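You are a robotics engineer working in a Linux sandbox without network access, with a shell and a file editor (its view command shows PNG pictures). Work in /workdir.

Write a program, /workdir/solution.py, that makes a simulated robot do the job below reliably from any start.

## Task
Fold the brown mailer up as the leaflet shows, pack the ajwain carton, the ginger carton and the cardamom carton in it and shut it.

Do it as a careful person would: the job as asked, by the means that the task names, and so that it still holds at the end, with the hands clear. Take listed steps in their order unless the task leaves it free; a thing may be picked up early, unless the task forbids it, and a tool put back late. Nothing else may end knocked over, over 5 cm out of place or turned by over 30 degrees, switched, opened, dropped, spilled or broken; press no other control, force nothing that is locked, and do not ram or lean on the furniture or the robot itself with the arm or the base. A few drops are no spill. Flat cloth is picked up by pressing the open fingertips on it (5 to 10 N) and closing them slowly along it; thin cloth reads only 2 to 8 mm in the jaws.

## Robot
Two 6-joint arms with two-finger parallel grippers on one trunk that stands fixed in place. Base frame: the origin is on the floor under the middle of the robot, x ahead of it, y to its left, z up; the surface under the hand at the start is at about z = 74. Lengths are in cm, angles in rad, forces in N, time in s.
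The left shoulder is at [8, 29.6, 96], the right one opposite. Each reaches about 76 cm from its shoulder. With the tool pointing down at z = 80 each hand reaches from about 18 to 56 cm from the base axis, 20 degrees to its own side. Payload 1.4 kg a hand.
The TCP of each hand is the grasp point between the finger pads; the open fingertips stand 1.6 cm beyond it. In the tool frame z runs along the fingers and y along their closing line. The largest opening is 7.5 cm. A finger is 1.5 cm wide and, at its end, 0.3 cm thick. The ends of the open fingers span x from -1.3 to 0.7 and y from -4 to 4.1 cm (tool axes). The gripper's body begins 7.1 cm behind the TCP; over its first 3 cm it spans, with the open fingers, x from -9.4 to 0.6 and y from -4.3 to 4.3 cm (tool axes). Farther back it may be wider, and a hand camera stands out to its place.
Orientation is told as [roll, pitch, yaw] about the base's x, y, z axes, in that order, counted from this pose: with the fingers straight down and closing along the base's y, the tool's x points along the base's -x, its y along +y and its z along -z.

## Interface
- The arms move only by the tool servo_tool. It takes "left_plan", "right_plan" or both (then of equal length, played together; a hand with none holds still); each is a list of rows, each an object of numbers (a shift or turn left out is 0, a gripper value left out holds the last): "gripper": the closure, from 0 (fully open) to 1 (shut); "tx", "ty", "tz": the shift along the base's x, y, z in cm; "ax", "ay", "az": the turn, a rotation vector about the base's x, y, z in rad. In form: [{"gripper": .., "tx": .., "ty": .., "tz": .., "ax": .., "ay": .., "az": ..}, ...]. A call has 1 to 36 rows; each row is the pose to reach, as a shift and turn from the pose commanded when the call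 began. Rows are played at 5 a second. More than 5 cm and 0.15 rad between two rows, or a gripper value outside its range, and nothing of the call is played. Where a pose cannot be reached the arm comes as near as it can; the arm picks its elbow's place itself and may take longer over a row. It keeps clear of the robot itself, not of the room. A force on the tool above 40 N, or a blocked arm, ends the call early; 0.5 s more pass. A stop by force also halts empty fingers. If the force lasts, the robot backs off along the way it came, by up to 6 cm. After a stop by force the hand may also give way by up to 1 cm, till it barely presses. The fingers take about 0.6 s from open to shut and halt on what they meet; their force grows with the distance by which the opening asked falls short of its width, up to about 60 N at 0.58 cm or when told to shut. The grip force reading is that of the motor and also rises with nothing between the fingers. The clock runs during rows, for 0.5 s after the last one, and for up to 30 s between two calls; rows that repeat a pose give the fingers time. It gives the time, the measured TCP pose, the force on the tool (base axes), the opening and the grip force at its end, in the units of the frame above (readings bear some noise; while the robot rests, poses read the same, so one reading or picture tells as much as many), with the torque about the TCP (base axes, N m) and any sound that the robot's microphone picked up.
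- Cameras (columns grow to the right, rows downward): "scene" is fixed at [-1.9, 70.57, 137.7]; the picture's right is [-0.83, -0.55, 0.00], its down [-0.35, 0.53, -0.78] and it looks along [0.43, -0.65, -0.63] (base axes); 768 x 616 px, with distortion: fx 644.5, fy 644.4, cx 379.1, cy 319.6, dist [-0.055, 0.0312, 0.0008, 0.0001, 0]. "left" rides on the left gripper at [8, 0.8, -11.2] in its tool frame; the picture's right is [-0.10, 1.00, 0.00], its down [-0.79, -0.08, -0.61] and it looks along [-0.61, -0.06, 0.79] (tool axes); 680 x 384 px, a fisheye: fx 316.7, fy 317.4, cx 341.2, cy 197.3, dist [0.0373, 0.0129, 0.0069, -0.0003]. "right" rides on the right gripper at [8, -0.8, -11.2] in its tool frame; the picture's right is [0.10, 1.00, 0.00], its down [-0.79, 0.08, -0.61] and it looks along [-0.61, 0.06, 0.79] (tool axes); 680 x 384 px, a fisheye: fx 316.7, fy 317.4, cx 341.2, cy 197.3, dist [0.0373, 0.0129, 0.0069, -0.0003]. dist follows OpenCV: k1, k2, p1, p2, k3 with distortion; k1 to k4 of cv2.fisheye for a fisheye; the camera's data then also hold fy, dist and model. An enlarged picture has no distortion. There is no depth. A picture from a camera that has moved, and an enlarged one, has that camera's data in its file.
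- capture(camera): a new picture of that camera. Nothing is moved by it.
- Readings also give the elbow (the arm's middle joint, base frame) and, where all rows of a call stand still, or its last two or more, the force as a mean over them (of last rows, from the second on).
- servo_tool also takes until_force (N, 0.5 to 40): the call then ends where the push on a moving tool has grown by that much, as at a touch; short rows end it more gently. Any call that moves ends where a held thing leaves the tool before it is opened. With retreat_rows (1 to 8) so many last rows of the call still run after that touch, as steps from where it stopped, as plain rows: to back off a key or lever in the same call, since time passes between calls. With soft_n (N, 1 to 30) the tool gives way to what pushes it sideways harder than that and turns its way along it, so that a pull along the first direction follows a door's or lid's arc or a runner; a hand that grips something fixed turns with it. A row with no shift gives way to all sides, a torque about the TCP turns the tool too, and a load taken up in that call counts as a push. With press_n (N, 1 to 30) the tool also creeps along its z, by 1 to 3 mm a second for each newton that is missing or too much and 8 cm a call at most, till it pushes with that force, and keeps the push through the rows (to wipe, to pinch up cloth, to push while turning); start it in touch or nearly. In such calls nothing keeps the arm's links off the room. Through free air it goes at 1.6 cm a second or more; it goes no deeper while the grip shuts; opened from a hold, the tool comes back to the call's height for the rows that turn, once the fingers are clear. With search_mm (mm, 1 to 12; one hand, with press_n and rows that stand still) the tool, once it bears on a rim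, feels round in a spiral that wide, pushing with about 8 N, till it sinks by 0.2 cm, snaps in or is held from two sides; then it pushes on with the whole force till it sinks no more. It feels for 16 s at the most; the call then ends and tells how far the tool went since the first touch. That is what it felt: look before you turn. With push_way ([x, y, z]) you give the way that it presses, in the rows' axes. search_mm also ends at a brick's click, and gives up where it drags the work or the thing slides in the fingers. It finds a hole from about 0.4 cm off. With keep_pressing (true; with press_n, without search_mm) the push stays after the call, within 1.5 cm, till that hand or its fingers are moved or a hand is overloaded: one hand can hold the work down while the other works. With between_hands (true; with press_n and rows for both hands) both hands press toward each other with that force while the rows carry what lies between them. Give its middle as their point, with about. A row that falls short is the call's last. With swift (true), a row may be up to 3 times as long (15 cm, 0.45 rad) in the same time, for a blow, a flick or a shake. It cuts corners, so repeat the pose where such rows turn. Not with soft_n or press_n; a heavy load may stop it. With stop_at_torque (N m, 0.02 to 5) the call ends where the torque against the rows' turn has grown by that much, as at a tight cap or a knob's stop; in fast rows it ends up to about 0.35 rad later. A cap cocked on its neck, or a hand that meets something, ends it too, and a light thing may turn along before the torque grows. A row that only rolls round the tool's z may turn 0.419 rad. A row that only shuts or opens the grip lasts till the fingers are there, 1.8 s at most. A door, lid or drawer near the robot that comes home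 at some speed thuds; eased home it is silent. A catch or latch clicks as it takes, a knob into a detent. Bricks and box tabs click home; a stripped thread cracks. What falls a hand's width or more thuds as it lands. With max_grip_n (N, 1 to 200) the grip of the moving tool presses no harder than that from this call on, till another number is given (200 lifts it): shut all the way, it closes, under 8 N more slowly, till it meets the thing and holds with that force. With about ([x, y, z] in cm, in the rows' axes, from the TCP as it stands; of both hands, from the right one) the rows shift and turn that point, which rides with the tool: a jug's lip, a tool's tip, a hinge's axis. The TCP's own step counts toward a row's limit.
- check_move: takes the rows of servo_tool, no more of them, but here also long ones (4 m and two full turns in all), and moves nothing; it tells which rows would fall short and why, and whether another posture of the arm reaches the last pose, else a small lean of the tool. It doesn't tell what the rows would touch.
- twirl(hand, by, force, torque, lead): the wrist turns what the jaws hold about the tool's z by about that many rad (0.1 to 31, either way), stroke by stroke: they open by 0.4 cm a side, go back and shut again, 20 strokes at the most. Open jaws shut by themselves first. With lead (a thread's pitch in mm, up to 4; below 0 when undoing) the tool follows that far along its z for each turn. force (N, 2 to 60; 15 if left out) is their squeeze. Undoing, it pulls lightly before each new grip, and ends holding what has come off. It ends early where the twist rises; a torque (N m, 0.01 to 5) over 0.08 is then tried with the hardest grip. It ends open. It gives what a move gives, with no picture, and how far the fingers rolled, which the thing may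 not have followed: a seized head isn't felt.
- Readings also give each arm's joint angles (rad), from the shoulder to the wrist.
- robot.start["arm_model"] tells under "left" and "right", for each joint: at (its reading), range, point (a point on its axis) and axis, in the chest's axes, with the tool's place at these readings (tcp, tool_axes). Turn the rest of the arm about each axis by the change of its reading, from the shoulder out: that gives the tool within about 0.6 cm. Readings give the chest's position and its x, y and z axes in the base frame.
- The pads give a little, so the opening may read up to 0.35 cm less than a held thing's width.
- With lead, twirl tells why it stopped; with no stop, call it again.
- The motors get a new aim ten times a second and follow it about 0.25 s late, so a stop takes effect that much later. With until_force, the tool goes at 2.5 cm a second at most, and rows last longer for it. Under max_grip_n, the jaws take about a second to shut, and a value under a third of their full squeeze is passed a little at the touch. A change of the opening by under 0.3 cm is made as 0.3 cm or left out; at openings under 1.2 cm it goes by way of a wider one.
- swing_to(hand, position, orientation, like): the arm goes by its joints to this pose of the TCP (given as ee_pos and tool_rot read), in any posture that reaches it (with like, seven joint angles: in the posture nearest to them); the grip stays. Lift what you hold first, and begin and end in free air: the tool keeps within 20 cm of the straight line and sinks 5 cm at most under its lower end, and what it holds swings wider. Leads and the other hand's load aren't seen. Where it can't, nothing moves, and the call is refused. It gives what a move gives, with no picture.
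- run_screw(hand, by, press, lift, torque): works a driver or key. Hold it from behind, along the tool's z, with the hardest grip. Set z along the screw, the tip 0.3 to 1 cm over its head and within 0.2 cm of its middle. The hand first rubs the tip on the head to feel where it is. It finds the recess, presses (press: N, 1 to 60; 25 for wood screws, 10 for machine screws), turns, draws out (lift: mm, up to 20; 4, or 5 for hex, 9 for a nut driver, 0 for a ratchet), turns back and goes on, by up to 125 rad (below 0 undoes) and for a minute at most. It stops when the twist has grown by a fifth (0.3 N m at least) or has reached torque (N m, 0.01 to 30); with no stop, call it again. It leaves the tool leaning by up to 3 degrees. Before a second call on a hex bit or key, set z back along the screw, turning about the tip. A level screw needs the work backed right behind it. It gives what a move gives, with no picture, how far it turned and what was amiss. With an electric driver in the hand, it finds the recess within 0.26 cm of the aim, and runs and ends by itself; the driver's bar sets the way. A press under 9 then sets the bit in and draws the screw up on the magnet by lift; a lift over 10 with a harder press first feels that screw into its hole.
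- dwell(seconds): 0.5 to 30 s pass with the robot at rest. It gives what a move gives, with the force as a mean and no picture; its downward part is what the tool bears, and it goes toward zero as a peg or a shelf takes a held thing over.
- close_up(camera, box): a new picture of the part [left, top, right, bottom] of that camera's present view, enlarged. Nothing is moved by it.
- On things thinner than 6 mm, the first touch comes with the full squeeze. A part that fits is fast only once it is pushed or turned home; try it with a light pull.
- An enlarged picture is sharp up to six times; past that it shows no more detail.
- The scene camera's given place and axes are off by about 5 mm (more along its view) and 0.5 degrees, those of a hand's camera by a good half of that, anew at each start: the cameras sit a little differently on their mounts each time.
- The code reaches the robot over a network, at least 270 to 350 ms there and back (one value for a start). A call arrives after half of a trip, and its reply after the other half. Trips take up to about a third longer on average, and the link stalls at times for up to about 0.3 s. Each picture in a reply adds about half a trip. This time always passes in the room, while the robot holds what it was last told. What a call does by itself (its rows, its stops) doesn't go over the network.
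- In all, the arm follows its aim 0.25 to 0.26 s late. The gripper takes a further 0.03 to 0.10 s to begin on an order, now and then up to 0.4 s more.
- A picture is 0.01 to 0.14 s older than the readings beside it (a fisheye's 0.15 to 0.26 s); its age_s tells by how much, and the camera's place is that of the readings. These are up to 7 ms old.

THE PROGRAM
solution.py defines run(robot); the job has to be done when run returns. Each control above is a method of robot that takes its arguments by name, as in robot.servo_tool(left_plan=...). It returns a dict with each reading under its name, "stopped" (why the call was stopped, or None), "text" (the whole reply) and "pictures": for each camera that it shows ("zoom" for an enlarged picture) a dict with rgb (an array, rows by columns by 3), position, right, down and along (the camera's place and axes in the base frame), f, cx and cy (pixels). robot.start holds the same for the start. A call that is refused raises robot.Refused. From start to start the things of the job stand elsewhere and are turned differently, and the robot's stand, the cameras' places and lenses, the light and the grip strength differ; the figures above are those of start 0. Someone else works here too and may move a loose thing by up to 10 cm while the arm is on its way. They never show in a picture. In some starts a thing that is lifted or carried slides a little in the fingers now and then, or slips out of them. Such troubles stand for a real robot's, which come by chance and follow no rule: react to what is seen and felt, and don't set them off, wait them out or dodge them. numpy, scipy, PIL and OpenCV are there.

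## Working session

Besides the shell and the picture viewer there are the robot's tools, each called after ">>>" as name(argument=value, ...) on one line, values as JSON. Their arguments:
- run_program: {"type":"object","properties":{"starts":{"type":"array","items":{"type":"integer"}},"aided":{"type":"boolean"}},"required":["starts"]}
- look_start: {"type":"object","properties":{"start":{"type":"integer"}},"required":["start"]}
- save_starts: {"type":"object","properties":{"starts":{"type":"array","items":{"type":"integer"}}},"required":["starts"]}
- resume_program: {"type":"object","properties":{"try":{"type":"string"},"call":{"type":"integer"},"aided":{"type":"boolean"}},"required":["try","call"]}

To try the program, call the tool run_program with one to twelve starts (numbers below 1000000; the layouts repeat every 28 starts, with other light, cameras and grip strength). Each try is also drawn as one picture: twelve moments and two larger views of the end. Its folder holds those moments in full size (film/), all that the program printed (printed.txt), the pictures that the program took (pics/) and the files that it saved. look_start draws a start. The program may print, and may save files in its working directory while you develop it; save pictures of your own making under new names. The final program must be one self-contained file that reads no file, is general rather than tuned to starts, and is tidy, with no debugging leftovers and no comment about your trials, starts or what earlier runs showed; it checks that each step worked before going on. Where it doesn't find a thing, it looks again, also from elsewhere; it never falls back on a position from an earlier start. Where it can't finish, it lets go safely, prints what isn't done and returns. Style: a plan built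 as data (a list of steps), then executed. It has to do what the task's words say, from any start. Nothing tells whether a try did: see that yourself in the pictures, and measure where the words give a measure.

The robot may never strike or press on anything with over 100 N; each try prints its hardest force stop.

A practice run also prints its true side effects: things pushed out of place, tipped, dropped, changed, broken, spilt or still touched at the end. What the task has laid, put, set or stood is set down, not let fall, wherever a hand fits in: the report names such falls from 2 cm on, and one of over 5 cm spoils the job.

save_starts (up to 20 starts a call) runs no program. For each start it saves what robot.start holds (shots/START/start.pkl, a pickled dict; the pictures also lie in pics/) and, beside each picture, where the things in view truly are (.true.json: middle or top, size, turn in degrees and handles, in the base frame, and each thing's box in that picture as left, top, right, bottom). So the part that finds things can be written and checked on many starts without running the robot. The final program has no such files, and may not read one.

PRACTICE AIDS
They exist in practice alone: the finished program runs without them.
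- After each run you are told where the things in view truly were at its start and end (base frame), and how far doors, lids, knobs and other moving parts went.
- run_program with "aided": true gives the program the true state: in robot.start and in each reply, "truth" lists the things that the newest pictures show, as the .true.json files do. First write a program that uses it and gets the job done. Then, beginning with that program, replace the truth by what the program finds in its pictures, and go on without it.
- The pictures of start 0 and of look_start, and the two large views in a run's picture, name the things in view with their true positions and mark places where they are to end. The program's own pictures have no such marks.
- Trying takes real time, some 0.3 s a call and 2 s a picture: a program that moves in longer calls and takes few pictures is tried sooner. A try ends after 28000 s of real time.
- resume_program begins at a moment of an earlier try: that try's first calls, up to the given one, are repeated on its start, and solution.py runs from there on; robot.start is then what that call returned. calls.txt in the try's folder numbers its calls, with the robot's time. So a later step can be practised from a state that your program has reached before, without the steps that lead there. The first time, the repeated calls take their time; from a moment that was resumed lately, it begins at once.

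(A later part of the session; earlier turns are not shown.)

```bash
cd /workdir && sed -n 1,380p src/job.py
```

```text
# ---- The job ----
class Frame:
    """Axes to work in; they may be a mirror image, so that one motion serves both sides."""
    def __init__(self, origin, *axes):
        self.origin, self.A = origin, np.column_stack(axes)

    def p(self, *a): return self.origin + self.A @ vec(*a)
    def d(self, *a): return self.A @ vec(*a)
    def of(self, p): return (p - self.origin) @ self.A
    def tool(self, z, x): return tool(self.d(*z), self.d(*x))

    def way(self, p, R, gap=None, f=(0, 0, 0), off=TIP): return Way(self.p(*p), R, gap, self.d(*f), off)


def crease(box, name, toward=(-1, 0, 0)):
    """The frame of a crease: out along the unfolded panel, along the crease, and the way the panel folds."""
    parent, at, way, _ = PANELS[name]
    R = box.panels()[0][NAMES.index(parent)]
    out = R @ vec(*way, 0)
    along = np.cross(R[:, 2], out)
    return Frame(box.point(parent, *at), out, along * np.sign(along @ toward), R[:, 2])


def stance(hand, inward=0, forward=0, yaw=0):
    """Fingers down, then pointing inward and forward by these angles; yaw swings the camera to the hand's own side."""
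    s = SIDE[hand]
    return tool((tand(forward), -s * tand(inward), -1), (-cosd(yaw), s * sind(yaw), 0))


def pad(R, side, gap, x=0.0):
    """The end of the pad that lies toward side, in the tool frame."""
    return TIP + (x, np.sign(R[:, 1] @ side) * gap / 2, 0)


# Tool poses for the survey: ahead of and beside the blank, height, and the stance.
SURVEY = [(-4, 24, 22, 0, 0, 0), (-4, 14, 20, 10, 0, 70), (4, 20, 13, 0, -10, 100), (0, 0, 12, 25, -8, 85),
          (6, 16, 10, 35, 0, 25), (-7, 14, 9, 50, 20, 10), (-6, 3, 14, 0, 15, 0), (-2, 8, 16, 15, 20, -30)]
# Tool places and stances from which the hands search the table.
SWEEP = [(41, 24, 4, 0, 85), (31, 33, 0, 0, 0), (36, 30, 0, 0, -55), (28, 32, 0, -20, 20), (40, 36, 0, 10, 40)]
HOME = 40, 0, -90            # where the box is folded, its front toward the robot
LEAN = 17                    # the tool's lean toward the robot that fits it between the box's walls


class Hands:
    """Moves that serve all parts of the job."""
    def __init__(self, robot):
        self.bot = Bot(robot)
        self.arm = self.bot.arm
        self.box, self.cartons = None, {}

    def go(self, hand, *ways, **options): self.bot.move({hand: list(ways)}, **options)

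    def wait(self, seconds): self.bot.robot.dwell(seconds=seconds)

    def post(self, hand):
        """Where a hand waits, and looks at the mailer."""
        return Way((41, 24 * SIDE[hand], TABLE + 19), stance(hand, 4, 0, 85), GAPE)

    def park(self, hands=HANDS): self.bot.move({h: [Way((34, 36 * SIDE[h], TABLE + 22), stance(h, yaw=30), GAPE)] for h in hands})

    def eased(self, hand, way):
        """The waypoint, with the tool leaning away from the shoulder as far as the arm needs to reach it."""
        axis = unit(np.cross(way.p - (6, 30 * SIDE[hand], 0), UP))
        for lean in range(0, 50, 4):
            leaning = way.but(R=turn(axis * np.radians(lean)) @ way.R)
            if self.arm[hand].reaches(leaning): return leaning
        return way

    def settle(self, hand, way, within=0.15, rounds=3):
        """Brings the tool to the waypoint, making up for what the readings say it falls short."""
        arm, extra = self.arm[hand], np.zeros(3)
        for _ in range(rounds):
            miss = way.p - arm.tip()
            if norm(miss) < within: break
            extra += 0.8 * miss
            self.go(hand, way.but(extra), hold=1)

    def squeeze(self, hand, way, force, width):
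        """Shuts the jaws with this force; says whether they came to about this width."""
        for _ in range(3):
            self.go(hand, way, hold=4, max_grip_n=force)
            if self.arm[hand].width < width + 0.5: break
        trace(self, f'squeezed {self.arm[hand].width}')
        return abs(self.arm[hand].width - width) < 0.5

    def withdraw(self):
        """Each hand lets go, backs out along its fingers, and goes aside on the robot's side of the work."""
        for hand, arm in self.arm.items():
            try:
                p, R = arm.pose()
                free = Way(p + R @ TIP, R, min(arm.width + 1, GAPE))
                self.go(hand, free, hold=2, max_grip_n=200)
                if SIDE[hand] * p[1] > 20 and p[2] > TABLE + 15: continue
                back = free.but(UP * 2 - R[:, 2] * 7)
                high = Way((31, back.p[1], max(back.p[2], TABLE + 18)), stance(hand, 10, 0, 20))
                self.go(hand, *[w for w in (back, high) if arm.reaches(w)], high.but(p=vec(32, 28 * SIDE[hand], TABLE + 20)))
            except Trouble as why:
                print(f'The {hand} hand did not get clear: {why}')


class Eyes(Hands):
    """Finds the mailer and the cartons, and each arm's true kinematics."""
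    def survey(self):
        start = self.bot.robot.start['pictures']
        self.park()
        before = self.bot.photo('scene')
        first = [self.bot.photo(h) for h in HANDS]
        box, score = spot_blank([before] + first + [View(start['scene'])] * (self.box is None))
        if score < 0.5: raise Trouble('the blank is not in view')
        self.box = box = fit([before], box, dict(x=3, y=3, yaw=6), reaches=(24, 12, 6, 3))[0]
        middle, views = box.point('base', 0, 4), []
        for hand in HANDS:
            s, arm = SIDE[hand], self.arm[hand]
            for ahead, beside, height, *angles in SURVEY:
                p = np.clip(middle[0] + ahead, 32, 48), s * np.clip(s * middle[1] + beside, -2, 32), TABLE + height
                way = Way(p, stance(hand, *angles), GAPE)
                if arm.reaches(way):
                    self.go(hand, way, hold=1)
                    views.append(self.bot.photo(hand))
            self.park()
        after = self.bot.photo('scene')
        gain, loss = likeness([after], box) - likeness([before], box)
        log('  survey', gain, loss, likeness([before], box))
        if loss - gain > 0.04 * likeness([before], box)[0]: raise Trouble('the blank was moved during the survey')
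        self.box = self.calibrate(views, box)
        for name in CARTONS:
            found = find_carton(after, name)
            if found is not None: self.cartons[name] = found

    def calibrate(self, views, box):
        seen = []
        for v in views:
            _, (shift,), (edges,), solution = fit([v], box, {}, play=(2.0, 0.08), reaches=(40, 30, 20, 12, 8, 4, 3))
            scale = np.repeat((2.0, 0.08), 3)
            spread = np.linalg.inv(solution.jac.T @ solution.jac) * np.outer(scale, scale) + np.diag(np.repeat((0.08, 0.003), 3) ** 2)
            if edges.found.sum() > 60: seen.append((v, v.moved(shift), np.linalg.cholesky(np.linalg.inv(spread)).T))
        prior = np.r_[.02, .02, .02, .06, .03, .04, 1.2, .5, .3, .006, .015, .005, .3, .3, .3, .005, .005, .005]
        scale = np.r_[1.0, 1.0, 0.8, prior, prior]

        def misses(y):
            x = y * scale
            Q, out = spin(x[2]), []
            part = dict(zip(HANDS, x[3:].reshape(2, -1)))
            chain = {h: self.arm[h].told.adjusted(part[h]) for h in HANDS}
            for v, fitted, weight in seen:
                at, axes = v.placed(chain[v.hand].fk(v.q), part[v.hand][12:])
                at = Q.T @ (at - box.origin - (*x[:2], 0)) + box.origin
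                m = weight @ np.r_[at - fitted.at, rotvec((axes @ Q).T @ fitted.axes)]
                out.append(m / (1 + (m @ m) / 30) ** 0.25)
            return np.r_[np.concatenate(out), y]
        solution = least_squares(misses, np.zeros(len(scale)), max_nfev=30)
        x = solution.x * scale
        log('  calib', np.round(norm(solution.fun[:-len(scale)].reshape(-1, 6), axis=1)).astype(int))
        for h, part in zip(HANDS, x[3:].reshape(2, -1)):
            arm = self.arm[h]
            arm.true, arm.mount = arm.told.adjusted(part), part[12:]
            p, R = arm.true.fk(arm.goal)
            arm.aim = Way(p + R @ TIP, R, arm.aim.gap)
        return box.changed(dict(x=x[0], y=x[1], yaw=x[2]))

    def look(self, expected=()):
        """Both hands look at the mailer, for its pose and its creases; some should now stand as expected."""
        self.bot.move({h: [self.post(h)] for h in HANDS}, hold=1)
        views, expected = [self.bot.photo(h) for h in HANDS], dict(expected)
        keep(self, views, expected)
        self.box = assess(views, self.box.but(expected), list(expected))
        card, table = likeness(views, self.box)
        report(self, card, table)
        if card < 4000 or table > 0.1 * card: raise Trouble('the mailer does not look as it should')

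    def spot(self, name):
        """Where a carton lies, roughly: from the scene camera, or else as the hands sweep the table."""
        def views():
            yield self.bot.photo('scene')
            for x, y, *angles in SWEEP:
                self.bot.move({h: [Way((x, y * SIDE[h], TABLE + 21), stance(h, *angles), GAPE)] for h in HANDS}, hold=1)
                yield from map(self.bot.photo, HANDS)
        for view in views():
            found = find_carton(view, name)
            if found is not None: return found
        raise Trouble(f'the {name} carton is not in view')


class Packer(Eyes):
    """Handles the cartons."""
    @staticmethod
    def hand_for(pose): return 'left' if pose[1] > 0 else 'right'

    @staticmethod
    def lying(way): return vec(*way.p[:2], atand(way.R[1, 0], way.R[0, 0]))

    def grips(self, hand, pose, leans=(LEAN, 8, 0, -8, -16, 26, 35)):
        """The ways in which the open jaws can stand round a carton that lies on the table."""
        along = spin(pose[2])[:, 0]
        along *= np.sign(along[:2] @ (pose[:2] - (6, 30 * SIDE[hand])))
        for lean in leans:
            for d in (along, -along):
                way = Way((*pose[:2], TABLE + 0.25 + abs(lean) / 80), tool(tand(lean) * d - UP, -d), GAPE)
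                if all(self.arm[hand].reaches(way.but(UP * z), 0.1) for z in (0, 7)): yield way

    def astride(self, hand, name, *leans):
        """The first of these that the robot can get to, with a little room to spare; or None."""
        for way in self.grips(hand, self.cartons[name], *leans):
            if self.bot.allows(hand, way.but(UP * 3.5), way.but((-0.7, 0, -0.3)), way.but((-0.7, 0, 3.5))): return way

    def seek(self, name):
        """Finds a carton from close by, from several sides if need be; returns the hand that saw it."""
        for again in (False, True):
            if again or name not in self.cartons: self.cartons[name] = self.spot(name)
            pose = self.cartons[name]
            hand = self.hand_for(pose)
            turns = [grip.R for grip in self.grips(hand, pose, [LEAN])][:1] + [stance(hand, yaw=yaw) for yaw in (70, 0, 110, -60)]
            for R in turns:
                ways = (Way(vec(*pose[:2], TABLE + z) + unit(R[:, 0] * (1, 1, 0)) * back, R, GAPE) for back, z in ((7, 7), (2, 9), (15, 10), (24, 12)))
                paths = ((self.eased(hand, way.but(UP * 4)), way) for way in ways if self.arm[hand].reaches(way))
                path = next((path for path in paths if self.bot.allows(hand, *path, path[1].but((-1, 0, 0)))), None)
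                if not path: continue
                self.go(hand, *path, hold=1)
                found = find_carton(self.bot.photo(hand), name)
                report_carton(self, name, found)
                if found is not None:
                    self.cartons[name] = found
                    return hand if norm(found[:2] - pose[:2]) < 4 else self.seek(name)
        raise Trouble(f'the {name} carton is not to be made out')

    def draw_in(self, hand, name):
        """A fingertip on top of a carton that the jaws cannot get at draws it to where they can."""
        pose, arm = self.cartons[name], self.arm[hand]
        top = vec(*pose[:2], TABLE + CARTONS[name][2] + 0.2)
        pull = unit(vec(42, np.clip(abs(pose[1]), 30, 44) * SIDE[hand], top[2]) - top)
        above = (self.eased(hand, Way(top + UP * 6, stance(hand, 0, *angles), 0)) for angles in ((0, 0), (-10, 85), (-25, 85), (-25, -70)))
        way = next((w.but(p=top) for w in above if self.bot.allows(hand, w, w.but(p=top - (0.5, 0, 1.5)), w.but(p=top + 7 * pull))), None)
        if not way: raise Trouble(f'the {name} carton is out of reach')
        self.go(hand, way.but(UP * 6), way.but(UP * 1.5))
        self.go(hand, way, way.but(f=-6 * UP), way.but(f=2.5 * pull - 6 * UP), way.but(7 * pull, f=2.5 * pull - 6 * UP), step=1.2, hold=1)
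        self.go(hand, way.but(7 * pull), way.but(7 * pull + 6 * UP))
        pose[:2] += 7 * pull[:2]

    def in_jaws(self, hand, name, bottom):
        """Where the held carton is, from the fingertips; None if the camera cannot make it out."""
        if abs(self.arm[hand].width - CARTONS[name][1]) > 0.5: raise Trouble(f'the {name} carton is not in the jaws')
        tip = self.arm[hand].tip()
        found = find_carton(self.bot.photo(hand), name, tip[2] - bottom)
        log('  in jaws', None if found is None else np.r_[found[:2] - tip[:2], found[2]], self.arm[hand].width)
        return None if found is None else vec(*found[:2] - tip[:2], 0) @ self.arm[hand].pose()[1]

    def pick(self, hand, name, way):
        """Takes a carton gently and lifts it a little; returns the fingertips' height over its bottom, and its place in the jaws."""
        self.go(hand, way.but(UP * 3.5))
        self.settle(hand, way.but(UP * 3.5), rounds=1)
        self.go(hand, way, step=1.5, hold=1)
        self.settle(hand, way, 0.25, 1)
        held = self.squeeze(hand, self.arm[hand].aim.but(gap=0), 8, CARTONS[name][1] - 0.05)
        bottom = self.arm[hand].tip()[2] - TABLE
        if not held or bottom > 1.2: raise Trouble(f'the jaws missed the {name} carton')
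        self.go(hand, way.but(UP * 2, gap=0), step=1.5, hold=1, carrying=True)
        return bottom, self.in_jaws(hand, name, bottom)

    def put(self, hand, name, way, room):
        """Sets the held carton down at the waypoint, opens the jaws by so much, and rises."""
        self.go(hand, way.but(UP * 2.5, gap=0), step=2, hold=1, carrying=True)
        self.settle(hand, way.but(UP * 2.5, gap=0), rounds=2)
        way = self.arm[hand].aim.but(UP * -2.5)
        self.go(hand, way.but(f=-1.0 * UP), step=0.8, hold=2)
        trace(self, 'put')
        self.go(hand, way.but(gap=CARTONS[name][1] + room), hold=3, max_grip_n=200)
        self.go(hand, way.but(UP * 3, gap=CARTONS[name][1] + room), step=1.5)

    def free_spots(self, hand, name):
        """Places at this hand's side, best first: on bare table, clear of the folding and of the other cartons."""
        self.go(hand, Way((33, 42 * SIDE[hand], TABLE + 20), stance(hand, 0, -8, 0), GAPE), hold=1)
        views = [self.bot.photo(camera) for camera in (hand, 'scene')]
        patch = np.stack(np.meshgrid(np.arange(-5.5, 6), np.arange(-4, 5), [TABLE]), -1).reshape(-1, 3)
        others = [pose for other, pose in self.cartons.items() if other != name]

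        def cost(spot):
            bare = np.any([is_table(v.colour(v.pixel(patch + (*spot, 0)))) for v in views], 0).mean()
            crowd = sum(max(0, 12 - norm(pose[:2] - spot)) for pose in others)
            return 30 * (1 - bare) + 4 * crowd + abs(abs(spot[1]) - 46) + abs(spot[0] - 38) / 4
        return sorted(((x, y * SIDE[hand]) for x in range(36, 56, 2) for y in (43, 46, 49)), key=cost)

    def clear(self, name):
        """Sets a carton aside, unless it lies clear of the folding and ready to be taken; returns the hand and the grip for it."""
        for _ in range(6):
            hand = self.seek(name)
            pose = self.cartons[name]
            way = (abs(pose[1]) > 41.5 or norm(pose[:2] - HOME[:2]) > 42) and self.astride(hand, name, [LEAN])
            if way: return hand, way
            if not self.astride(hand, name):
                self.draw_in(hand, name)
                continue
            spots = self.free_spots(hand, name)
            way = self.seek(name) == hand and self.astride(hand, name)
            if not way: continue
            up = way.but(UP * 3.5, gap=0)
            out = self.eased(hand, up.but((np.clip(33 - up.p[0], 0, 12), 0, 0)))
            ends = (Way((*spot, TABLE + 4), spin(a - self.lying(way)[2]) @ way.R, 0) for spot in spots for a in (180, 135, 225, 90, 270, 45, -45, 0))
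            there = next((w for w in ends if self.arm[hand].reaches(w, 0.1) and any(self.grips(hand, self.lying(w), [LEAN]))
                          and self.bot.allows(hand, up, out, w, w.but(UP * -4))), None)
            if not there: break
            bottom, _ = self.pick(hand, name, way)
            self.go(hand, up, out, there, step=2.5, carrying=True)
            self.put(hand, name, there.but(UP * (bottom - 4)), 2)
            self.cartons[name] = self.lying(there)
        raise Trouble(f'the {name} carton does not get to a free place')

    def set_aside(self, name):
        for other in set(CARTONS) - set(self.cartons): self.cartons[other] = self.spot(other)
        self.clear(name)
        self.bot.move({h: [self.post(h)] for h in HANDS})

    def within(self, u, z, gap):
        """The tool in the box, its jaws closing along it."""
        F = Frame(self.box.origin, *spin(self.box['yaw']).T)
        return F.way((u, 0.4, z), F.tool((0, tand(LEAN), -1), (0, -1, 0)), gap)

    def doorway(self, hand, gap):
        """The way in, from this hand's side and over the front corner."""
        return [self.within(-u * SIDE[hand], z, gap).but(spin(self.box['yaw']) @ (0, -4, 0)) for u, z in ((22, 11), (8, 11.5))]

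    def shove(self, hand, start, end, gap):
        """Shut fingers go down beside a carton in the box, and push it along as they move and open."""
        self.go(hand, self.within(start, 3.5, 0), hold=1)
        self.settle(hand, self.within(start, 3.5, 0), rounds=1)
        self.go(hand, self.within(start, 0.9, 0), step=1.5)
        self.go(hand, self.within(end, 0.9, 0), self.within(end, 0.9, gap / 2), self.within(end, 0.9, gap), step=0.7, hold=3)
        self.settle(hand, self.within(end, 0.9, gap), rounds=1)
        trace(self, 'shoved')
        self.go(hand, self.within(end - 0.5 * (not gap), 1.2, 0), self.within(end - 0.5 * (not gap), 4, 0), step=1.5)

    def leave_box(self, hand):
        u = (self.arm[hand].aim.p - self.box.origin) @ spin(self.box['yaw'])[:, 0]
        self.go(hand, self.within(u, 9, None).but(spin(self.box['yaw']) @ (0, -1.5, 0)), *self.doorway(hand, None)[::-1])

    def make_room(self):
        """The jaws part the two cartons in the box, for the third."""
        hand = self.hand_for(self.cartons['cardamom'])
        self.go(hand, *self.doorway(hand, 0), self.within(1.4, 10, 0))
        self.shove(hand, 1.4, -0.1, 4.7)
        self.leave_box(hand)

    def pack(self, name, u, pushed_to=None):
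        """Sets a carton down in the box, so far along it."""
        for last in (False, False, True):
            hand, way = self.clear(name)
            bottom, seat = self.pick(hand, name, way)
            door = self.doorway(hand, 0)
            self.go(hand, way.but(UP * 3.5, gap=0), door[0].but(UP * -7), door[0], step=2.5, hold=1, carrying=True)
            now = self.in_jaws(hand, name, bottom)
            if last or now is None or (abs(now[0]) < 1.5 and (seat is None or norm(now - seat) < 0.6)): break
            self.go(hand, door[0].but(UP * -7), way.but(UP * 3.5, gap=0), step=2.5, carrying=True)
            self.put(hand, name, way, 2)
        there = self.within(u, CARD + bottom, 0)
        if now is not None: there = there.but(-(there.R @ now) * (1, 1, 0))
        self.go(hand, door[1], there.but(UP * 9.5), step=2.5, carrying=True)
        self.put(hand, name, there, 0.5)
        if pushed_to: self.shove(hand, u - 4, pushed_to - CARTONS[name][1] / 2 - 0.5, 0)
        self.leave_box(hand)


class Folder(Packer):
    """Folds the mailer."""
    def drag(self, goal, spots, posture):
        """Two fingertips press on the card at their spots, and take the box to the goal."""
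        by = {k: goal[k] - self.box[k] for k in ('x', 'y', 'yaw')}
        stages = [self.box.changed({k: d * t for k, d in by.items()}) for t in np.linspace(0, 1, 9)]
        paths = {}
        for h, spot in spots.items():
            P = np.array([b.point('base', *spot, CARD + 0.1) for b in stages])
            heading = np.gradient(P, axis=0)
            pull = 5.5 * heading / (norm(heading, axis=1)[:, None] + 0.02) - 10 * UP
            paths[h] = [Way(p, posture(h, p, b), 0, f) for p, b, f in zip(P, stages, pull)]
        self.bot.move({h: [p[0].but(UP * z, f=(0, 0, 0)) for z in (10, 2)] for h, p in paths.items()})
        self.bot.move({h: [p[0].but(f=(0, 0, 0)), p[0].but(f=-10 * UP)] + p for h, p in paths.items()}, step=1.5, hold=2)
        self.bot.move({h: [p[-1].but(UP * z, f=(0, 0, -f), p=self.arm[h].tip()) for z, f in ((0, 6), (0.5, 0), (10, 0))]
                       for h, p in paths.items()})
        self.box = goal
```

```bash
cd /workdir && sed -n 380,750p src/job.py
```

```text
    def place(self, x, y, yaw):
        """Slides the flat blank to this pose, with a hand on either side of its middle."""
        for _ in range(6):
            self.look()
            by = np.clip(1.1 * wrap(yaw - self.box['yaw']), -68, 68)
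            if norm(self.box.origin[:2] - (x, y)) < 1.5 and abs(by) < 6: return
            goal = self.box.changed(dict(yaw=by))
            goal = goal.changed(dict(zip('xy', vec(x, y, 0) + spin(yaw) @ vec(0, 3, 0) - goal.point('base', 0, 3))))
            spots = {h: (0, 3) + (spin(-self.box['yaw'] - by / 2) @ vec(0, 12 * SIDE[h], 0))[:2] for h in HANDS}
            self.drag(goal, spots, lambda h, p, b: stance(h, 12, np.interp(p[0], (22, 30, 44, 60), (-14, 0, 0, 26)), 55))
        raise Trouble('the blank does not slide to its place')

    def lay_across(self):
        side = 1 if cosd(self.box['yaw']) < 0 else -1
        self.place(41, 7 * side, -90 - 70 * side)

    def hands(self):
        """The hand on the front wall's side, and the hand on the lid's."""
        return HANDS if cosd(self.box['yaw']) < 0 else HANDS[::-1]

    def by_front(self, hand, box, gap, height, lean=17):
        """The jaws astride the front wall, toward this hand's end of it."""
        u = SIDE[hand] * spin(box['yaw'])[:, 0]
        return Way(box.point('base', -4 * SIDE[hand], -5.7, height), tool(tand(lean) * u - UP, -u), gap)

    def clasp(self, hand, lean=35, height=5.3, via=()):
        """This hand takes the box by its front wall."""
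        way = lambda gap, z: self.by_front(hand, self.box, gap, z, lean)
        self.go(hand, *via, self.eased(hand, way(5, 11)), way(5, height))
        if not self.squeeze(hand, way(0, height), 30, CARD): raise Trouble('the jaws missed the front wall')

    def unclasp(self, hand):
        way = self.arm[hand].aim.but(gap=4.5)
        self.go(hand, way, hold=2, max_grip_n=200)
        self.go(hand, self.eased(hand, way.but(UP * 6)))

    def by_corner(self, hand): return self.side(hand).way((15, -7, 14), stance(hand, 20, 0, 85))

    def round_lid(self, hand):
        """The way of the hand on the lid's side to the base, past the raised lid."""
        F = crease(self.box, 'front')
        return [self.eased(hand, F.way(p, F.tool((0, 0, -1), (0, 1, 0)))) for p in ((-27, 17, 20), (-5, 17, 20), (-5.5, 4, 13))]

    def turn_to_face(self):
        """Takes the box by its front wall and turns it till that wall faces the robot."""
        hand, by = self.hands()[1], vec(*HOME) - [self.box[k] for k in ('x', 'y', 'yaw')]
        by[2] = wrap(by[2])
        stages = [self.box.changed(dict(zip(('x', 'y', 'yaw'), by * t))) for t in np.linspace(0, 1, 9)]
        self.park([OTHER[hand]])
        self.clasp(hand, LEAN, 5, self.round_lid(hand) * int(abs(by[2]) > 40))
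        self.go(hand, *[self.by_front(hand, b, 0, 5) for b in stages], step=2, hold=1)
        self.box = stages[-1]
        self.unclasp(hand)
        self.go(hand, self.by_corner(hand))

    def hold(self, hand, p, R, via=()):
        """Shut fingers press the base down at p."""
        way = Way(p + UP * 0.25, R, 0)
        way = self.eased(hand, way)
        self.go(hand, *[self.eased(hand, w) for w in (*via, way.but(UP * 10), way.but(UP * 2))])
        self.go(hand, way, way.but(f=-19 * UP), step=1.0)
        self.go(hand, way.but(f=-(19 + np.clip(30 - self.arm[hand].felt, -7, 3)) * UP))
        log('  holding', hand, round(self.arm[hand].felt))

    def unhold(self, hand, height=10):
        free = self.arm[hand].aim.but(f=(0, 0, 0))
        self.go(hand, free, *[self.eased(hand, free.but(UP * z)) for z in (1.5, height)])

    def prise(self, hand, F, length, along, angle=36):
        """Starts a flat flap: one finger presses at its crease, the other squeezes its edge, and the hand rolls it up."""
        slant = lambda a: F.tool((sind(a - 2.3), 0, -cosd(a - 2.3)), (0, 1, 0))

        def way(a, span, z=0, press=0, gap=GAPE):
            r, off = length - span, pad(slant(0), F.d(-1, 0, 0), span)
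            return F.way((r * cosd(a), along, CARD / 2 + r * sind(a) + z), slant(a), gap, (0, 0, -press), off)
        span = GAPE - 1.3
        self.go(hand, way(0, span, 10), way(0, span, 1.5), hold=1)
        self.go(hand, way(0, span), way(0, span, 0, 20), step=1.0)
        self.squeeze(hand, way(0, span, 0, 20, 5), 14, span + 0.2)
        span = self.arm[hand].width
        self.go(hand, *[way(a, span, 0, 20, 5) for a in np.linspace(0, angle, 9)], hold=10)
        trace(self, 'prised')
        self.go(hand, *[way(a, span, 0, 20, 5) for a in (angle - 10, angle - 18)])
        self.go(hand, way(angle - 18, span, 0, 20), hold=2, max_grip_n=200)
        self.go(hand, way(angle - 18, span), way(angle - 18, span, 1.5).but(F.d(0.8, 0, 0)), way(0, span, 10))

    def arc(self, F, along, knots, R, gap=0, behind=0.3):
        """Waypoints for a fingertip behind a panel. Each knot: the panel's angle, the radius, the push on its face,
        and the push toward its crease."""
        ways = []
        for one, two in zip(knots, knots[1:]):
            for a, r, face, inward in np.linspace(one, two, 2 + int(abs(two[0] - one[0]) / 8))[bool(ways):]:
                Q = turn(vec(0, -np.radians(a), 0))
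                ways.append(F.way(Q @ vec(r, along, -behind), R(a), gap, Q @ vec(-inward, 0, face)))
        return ways

    def slip_under(self, hand, F, length, along, R):
        """Shut fingers slide along the table, under the raised edge of a flap."""
        way = lambda r, z, f=(0, 0, 0): F.way((length + r, along, z), R, 0, f)
        self.go(hand, way(3, 9), way(1.6, 1.2))
        self.go(hand, way(1.3, 0.15, (0, 0, -2)), way(-1, 0.15, (-3, 0, -1)), step=0.7)
        trace(self, 'under')

    def start_front(self):
        hand, holder = self.hands()
        F = crease(self.box, 'front')
        self.hold(holder, F.p(-10.5, 3, 0), F.tool((tand(48), 0, -1), (0, 1, 0)))
        self.prise(hand, F, 7.25, 4)
        self.unhold(holder)

    def hold_behind(self, holder):
        """The hand on the front's side presses the base, leaning away from the back wall."""
        B = crease(self.box, 'back')
        self.hold(holder, B.p(-6.5, -2, 0), B.tool((tand(54), 0, -1), (0, 1, 0)))

    def start_tuck(self):
        holder, hand = self.hands()
        F = crease(self.box, 'tuck')
        self.go(hand, F.way((0, 3, 10), F.tool((0, 0, -1), (0, 1, 0)), GAPE))
        self.hold_behind(holder)
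        self.prise(hand, F, 6.59, 2)
        self.unhold(holder)

    def overfold(self, hand, F, along, R, angle):
        """A fingertip behind a wall takes it on, far past upright, keeps it there till the crease has set, and lets it back."""
        arc = lambda *knots: self.arc(F, along, knots, lambda a: R)
        far, push = (angle, 6.1, 11.5, 0), 11.5
        ways = arc((70, 6, 3.5, 0), (128, 6.1, 3.5, 0), far)
        self.go(hand, *ways, step=1.5)
        for _ in range(9):
            r, _, z = F.of(self.arm[hand].tip())
            short = angle - 3 - atand(z, r)
            log(f'  short {short:.1f} push {push:.0f} felt {self.arm[hand].felt:.0f}', ang(self, hand)[-12:])
            push = np.clip(push + np.clip(0.5 * short - 2 * (short < -0.5), -4, 2.5 * (self.arm[hand].felt < 33)), 5, 22)
            self.go(hand, ways[-1].but(f=unit(ways[-1].f) * push), hold=4)
        trace(self, 'held')
        self.go(hand, *arc((angle, 6.1, min(push, 11.5), 0), (128, 6.1, 3.5, 0), (100, 6, 0.5, 0), (60, 6, 0, 0)), step=1.5)
        self.go(hand, F.way((12, along + 1, 8), R))

    def raise_back(self):
        holder, hand = self.hands()
        F = crease(self.box, 'back')
        R = F.tool((-1, -0.5, -0.78), (0, 1, 0))
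        arc = lambda *knots: self.arc(F, 2, knots, lambda a: R)
        self.go(hand, F.way((27, 2, 12), R, 0))
        self.hold_behind(holder)
        if self.box['back'] < 30:
            self.slip_under(hand, F, 24.85, 2, R)
            self.go(hand, *arc((1.5, 23.7, 0, 2), (12, 23.5, 0.7, 0), (40, 23.1, 1, 0), (115, 23.1, 1, 0), (50, 23.1, 0, 0)), step=3.5)
        self.go(hand, *arc((45, 20, 0, 0), (45, 6, 0, 0), (70, 6, 3.5, 0)), step=2.5)
        self.overfold(hand, F, 2, R, 154)
        self.go(hand, F.way((24, 3, 14), R))
        self.unhold(holder, 4)
        self.go(holder, self.arm[holder].aim.but(F.d(-12, 0, 7)))

    def raise_front(self):
        hand, holder = self.hands()
        F = crease(self.box, 'front')
        R = F.tool((-1, 0.2, -0.7), (0, 1, 0))
        self.go(hand, F.way((10, 3, 8), R, 0))
        self.hold(holder, F.p(-8.2, -3, 0), F.tool((0, 0, -1), (0, 1, 0)), self.round_lid(holder))
        if self.box['front'] < 30: self.slip_under(hand, F, 7.25, 3, R)
        self.go(hand, *self.arc(F, 3, [(6, 6.2, 1, 3), (25, 6.1, 4.5, 3), (50, 6, 3.5, 0), (70, 6, 3.5, 0)], lambda a: R), step=1.5)
        self.overfold(hand, F, 3, R, 150)
        self.unhold(holder)
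        self.go(holder, *self.round_lid(holder)[::-1])

    def side(self, hand):
        """The box's axes as seen from this hand's side: outward, toward the lid, and up."""
        R = spin(self.box['yaw'])
        return Frame(self.box.origin, -SIDE[hand] * R[:, 0], R[:, 1], UP)

    def beside(self, hand, gap=0):
        S = self.side(hand)
        return S.way((22, -4, 15), S.tool((-0.5, 0, -1), (0, -1, 0)), gap)

    def steady(self, hand):
        """This hand reaches in between the walls and holds the base down."""
        S = self.side(hand)
        R = S.tool((0, tand(LEAN), -1), (0, -1, 0))
        self.hold(hand, S.p(5.3, -0.7, CARD / 2), R, [S.way((13, -4, 13), R, 0)] * int(S.of(self.arm[hand].tip())[0] > 10))

    def unsteady(self, hand):
        self.unhold(hand, 11)
        self.go(hand, self.arm[hand].aim.but(self.side(hand).d(10, -4, 3)))

    def fold_ear(self, hand, wall):
        S, name = self.side(hand), f'{hand} {wall} ear'
        F = crease(self.box, name, UP)
        R = lambda a: S.tool((-1, 0, -1.15), (0, np.interp(a, (-55, -10), (-0.35, -0.1)), 1))
        arc = lambda *knots: [w.but(UP * (TABLE + 2.1 - w.p[2])) for w in self.arc(F, 5.65 + 2, knots, R, behind=0.55)]
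        rest = min(self.box[name], 20)
        reach = arc((rest - 36, 4.6, 0, 0), (rest - 4, 4.3, 0, 0), (rest + 30, 4.3, 1.7, 0), (90, 4.4, 1.7, 0), (150, 4.3, 1.7, 0))
        self.steady(OTHER[hand])
        self.go(hand, self.beside(hand), S.way((21, 0, 8), R(0)), reach[0].but(S.d(7, 0, 1)), reach[0])
        self.go(hand, *reach, step=1.5)
        trace(self, 'over')
        self.wait(4)
        self.go(hand, *arc((150, 4.3, 1.7, 0), (120, 4.4, 0, 0), (60, 4.6, 0, 0)), step=1.5)
        self.go(hand, S.way((19, 0, 5), R(0)), self.beside(hand))
        self.unsteady(OTHER[hand])

    def side_arc(self, hand, *knots):
        S, F = self.side(hand), crease(self.box, f'{hand} outer')
        return self.arc(F, -2.8, knots, lambda a: S.tool((-sind(55), tand(np.interp(a, (15, 70), (17, 40))), -cosd(55)), (0, -1, 0)))

    def start_side(self, hand):
        """The other hand tips the box up by its front; a finger gets under the side's flap, and bends it up a little."""
        S, holder, R = self.side(hand), OTHER[hand], self.side_arc(hand, (0, 0, 0, 0), (0, 0, 0, 0))[0].R
        under = lambda u, z: S.way((u, -2.8, z), R, 0)
        self.go(hand, under(26, 14), under(28, 9), under(27.5, 1))
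        self.clasp(holder, LEAN, 5, [self.by_corner(holder)])
        self.go(holder, self.by_front(holder, self.box, 0, 7), hold=1)
        self.go(hand, under(27, 0.4), under(23.7, 0.4), step=1.5)
        self.go(holder, self.by_front(holder, self.box, 0, 5.1), step=1, hold=1)
        self.unclasp(holder)
        self.steady(holder)
        self.go(hand, *self.side_arc(hand, (2, 13.9, 0, 0), (14, 13.8, 1, 0), (48, 13.6, 1, 0)), step=2.5, hold=10)
        trace(self, 'bent')
        self.go(hand, *self.side_arc(hand, (48, 13.6, 1, 0), (6, 13.8, 0, 0)), under(28, 2), under(28, 9), self.beside(hand), step=2.5)
        self.unsteady(holder)

    def fold_side(self, hand):
        self.steady(OTHER[hand])
        self.true_up(hand)
        if self.box[f'{hand} outer'] < 80: self.roll_side(hand)
        else: self.go(hand, self.beside(hand), self.on_wall(hand, 4).but(self.side(hand).d(0, -3, 8)), self.on_wall(hand, 4))
        locked = self.lock_side(hand)
        self.unsteady(OTHER[hand])
        if not locked: raise Trouble(f'the tabs of the {hand} side did not click')
        self.box = self.box.but({f'{hand} top': 90, f'{hand} inner': 90, 'front': 89, 'back': 89})

    def true_up(self, hand):
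        """Nudges the back and the front in from outside, till they stand upright."""
        S = self.side(hand)
        R = S.tool((-1, 0, -1), (0, -0.1, 1))
        self.go(hand, self.beside(hand), S.way((20, -2, 12), R))
        for s in (1, -1):
            way = lambda u, v, z, f=0: S.way((u, v * s, z), R, 0, (0, -f * s, 0))
            self.go(hand, way(19, 4, 9), way(17, 9, 7), way(14, 9, 4.5), way(8, 8.8, 4))
            self.go(hand, way(8, 7.2, 4), way(8, 6.2, 4, 3 + 0.6 * s), step=1, hold=2)
            trace(self, 'nudged')
            self.go(hand, way(8, 8.5, 4), way(14, 9, 4.5), way(17, 9, 7), way(19, 4, 9))
        self.go(hand, self.beside(hand))

    def roll_side(self, hand):
        """A finger raises the side, and the jaws roll its inner wall over the ears."""
        S, F, outer = self.side(hand), crease(self.box, f'{hand} outer'), self.box[f'{hand} outer']
        R = lambda tilt: S.tool((-sind(tilt), tand(40), -cosd(tilt)), (0, -1, 0))
        knots = ((115, 5.9, 50, 1), (140, 5.7, 28, 6.5), (165, 5.5, 15, 7.5), (190, 5.5, 10, 7.2), (215, 5.5, 5, 5.6), (238, 5.6, 0, 4), (255, 5.7, 0, 2.6))
        if self.box[f'{hand} top'] < 25:
            ways = self.side_arc(hand, (3, 13.6, 0, 0), (outer + 6, 13.8, 1, 0), (100, 13.6, 1, 0))
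            self.go(hand, ways[0].but(S.d(4.5, 0, 11)), ways[0].but(S.d(4.5, 0, 0.5)))
        else:
            ways = self.arc(F, -2.8, ((outer - 25, 6, 0, 0), (outer + 10, 6, 2, 0), (90, 6, 2, 0)), lambda a: R(np.interp(a, (30, 90), (62, 24))), GAPE)
            ways, knots = [w.but(off=pad(w.R, S.d(1, 0, -1), GAPE)) for w in ways], knots[3:]
            self.go(hand, ways[0].but(S.d(4, 0, 1)))
        self.go(hand, *ways, step=2.5)
        trace(self, 'up')
        for angle, r, tilt, gap in knots:
            Q = turn(vec(0, -np.radians(angle), 0))
            p = vec(9.5, 2.8, 7.9) + Q @ vec(r, 0, -0.5)
            self.go(hand, S.way(p, R(tilt), gap, Q @ vec(0, 0, 2.4 * (angle < 200)), pad(R(tilt), S.d(-1, 0, 0), gap)), step=1.5)
        trace(self, 'rolled')

    def on_wall(self, hand, gap, press=0):
        """The jaws astride a side wall, their roots over its top or pressing on it."""
        S = self.side(hand)
        return S.way((9.4, -2.3, 7.7 if press else 8.7), S.tool((0, tand(40), -1), (0, -1, 0)), gap, (0, 0, -press), (0.5, 0, -5.9))

    def lock_side(self, hand):
        """The jaws squeeze the inner wall home, and the root of a finger presses its tabs into their slots."""
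        S, arm, clicks = self.side(hand), self.arm[hand], self.bot.clicks
        foot = lambda *a: self.on_wall(hand, *a)
        self.go(hand, foot(2.6))
        for _ in range(8):
            self.go(hand, foot(0), hold=7)
            home = arm.width < 1.1
            self.go(hand, foot(arm.width + 0.5), hold=3)
            if home: break
        for gap, f in ((1.35, 16), (0, 20), (1.35, 20), (0, 24), (1.35, 24)):
            if self.bot.clicks > clicks: break
            self.go(hand, foot(gap, f), hold=6)
            log(f'  pressed {f} ' + ang(self, hand), *(f'{a.felt:.0f}' for a in self.arm.values()))
        self.go(hand, foot(1.4, 12), hold=3)
        self.go(hand, foot(1.4), foot(4), hold=2)
        self.go(hand, foot(4).but(S.d(0, -3, 8)), foot(4).but(S.d(12, -5, 11)))
        return self.bot.clicks > clicks

    def fold_wing(self, hand):
        """One finger takes the wing round, the other gets behind the lid, and the jaws crease it."""
        S, F, holder = self.side(hand), crease(self.box, f'{hand} wing', UP), OTHER[hand]

        def way(out, n, gap=GAPE, ahead=0):
            R = F.tool((-1, -tand(35), -tand(ahead)), (0, 1, 0))
            return F.way((out, 19.0, n), R, gap, off=pad(R, F.d(0, 0, 1), gap)).but(UP * 0.5)
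        self.go(hand, self.beside(hand), way(11, 6, 0))
        self.clasp(holder, via=[self.by_corner(holder)])
        self.go(hand, way(9, -2.5, 0, 10), way(4.7, -2.5, 0, 10))
        self.go(hand, *[way(*w) for w in ((4.5, 2, 0, 5), (3.6, 4.8, 4), (2, 5.8), (0, 5.6), (-2, 4.7), (-3.5, 3.8))], step=0.8)
        self.go(hand, way(-4.2, 3.0, 4.5), way(-4.5, 2.1, 2.3), step=0.7, hold=2)
        trace(self, f'creased {self.arm[hand].width}')
        self.wait(10)
        self.go(hand, way(-4.2, 3.0, 4.5), way(-2.5, 4.6), way(1, 5.5), way(6, 6.5), step=1.5)
        self.go(hand, way(11, 6, 0), self.beside(hand))
        self.unclasp(holder)
        self.go(holder, self.by_corner(holder))

    def fold_tuck(self, hand):
        """The jaws take the tuck flap from the side and turn it on its crease."""
        S, holder, first = self.side(hand), OTHER[hand], self.box['tuck']

        def way(angle, gap, u=6.0, push=0):
            lid = np.interp(angle, (60, 95), (self.box['lid'], min(self.box['lid'], -21)))
            F, Q = crease(self.box.but(dict(lid=lid)), 'tuck', S.d(1, 0, 0)), turn(vec(0, -np.radians(angle), 0))
            return F.way(Q @ (4.2, u, 0), F.tool(Q @ (-0.6, -1, 0), Q @ (1, 0, 0)), gap, Q @ (0, 0, push))
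        aside = S.way((20, -2, 19), S.tool((-0.5, 0, -1), (0, -1, 0)), 5)
        self.clasp(holder, via=[self.by_corner(holder)])
        self.go(hand, aside, way(first, 5, 13).but(UP))
        self.go(hand, way(first, 5).but(UP), step=2)
        if not self.squeeze(hand, way(first, 0).but(UP), 15, CARD): raise Trouble('the jaws missed the tuck flap')
        self.go(hand, *[way(a, 0, push=2) for a in np.linspace(first, 104, 14)], hold=10)
        trace(self, 'folded')
        self.go(hand, *[way(a, 0) for a in np.linspace(104, 60, 7)])
        self.go(hand, way(60, 3), hold=2, max_grip_n=200)
        self.go(hand, way(60, 3, 14), step=2)
        self.go(hand, aside)
        self.unclasp(holder)
        self.go(holder, self.by_corner(holder))

    def pin(self, hand):
        """This hand presses on the top of its side wall, clear of the lid's way."""
        S = self.side(hand)
        way = lambda u, z, f=0: S.way((u, -3.6, z), S.tool((-1, 0.15, -1.1), (0, -1, 0)), 0, (0, 0, -f))
        self.go(hand, way(18, 14), way(9.4, 8.8), hold=1)
        self.settle(hand, way(9.4, 8.8))
        self.go(hand, way(9.4, 7.9), way(9.4, 7.9, 19), step=1, hold=1)
        trace(self, 'pinned')
        if self.arm[hand].tip()[2] < TABLE + 6.5: raise Trouble('the finger missed the top of the side wall')

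    def close_lid(self, hand):
        """One finger bends the tuck flap down, the other comes behind the lid, and they lead the flap in."""
        S, holder, lid, tuck = self.side(hand), OTHER[hand], self.box['lid'], self.box['tuck']
        pitched = lambda pitch: S.tool((-0.85, tand(pitch), -1), (1, 0, 0))

        def on_tuck(lid, tuck, r, gap, push=0.0, off=0.0):
            p, R = self.box.but(dict(lid=lid, tuck=tuck)).point('tuck', 0, 23.91 + r, -off), pitched(0)
            return Way(p, R, gap, push * S.d(0, sind(lid), -cosd(lid)), pad(R, S.d(0, -1, 0), gap, 0.7))

        def on_lid(lid, gap, pitch, push=2.0):
            p, R = self.box.but(dict(lid=lid)).point('lid', 0, 20.1, 0), pitched(pitch)
            return Way(p, R, gap, -push * S.d(0, cosd(lid), sind(lid)), pad(R, S.d(0, 1, 0), gap, 0.7))
        self.pin(holder)
        above = self.eased(hand, on_tuck(lid, tuck, 5.6, 0, 0, 1.5).but(UP))
        self.go(hand, S.way((16, 4, 25), S.tool((-0.9, 0.1, -1), (1, -0.5, 0)), 0), above)
        self.settle(hand, above)
        for knot in ((lid, tuck, 5.6, 0), (0, 62, 5.4, GAPE, 1), (8, 85, 5.2, GAPE, 2.5), (12, 105, 5, 6.5, 3.5), (18, 120, 4.7, 5, 3)):
            self.go(hand, on_tuck(*knot), step=1, hold=1)
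            trace(self)
        for knot in ((30, 4.2, 10), (45, 4.2, 25), (58, 4.2, 38), (68, 4.5, 30), (70, GAPE, 8), (90, GAPE, 5), (90, GAPE, 5, 8)):
            self.go(hand, on_lid(*knot), step=1, hold=1)
            trace(self)
        self.wait(8)
        self.go(hand, on_lid(90, GAPE, 5, 0), on_lid(90, GAPE, 5, 0).but(UP * 8))
        self.go(hand, self.post(hand))
        self.unhold(holder, 6)
```

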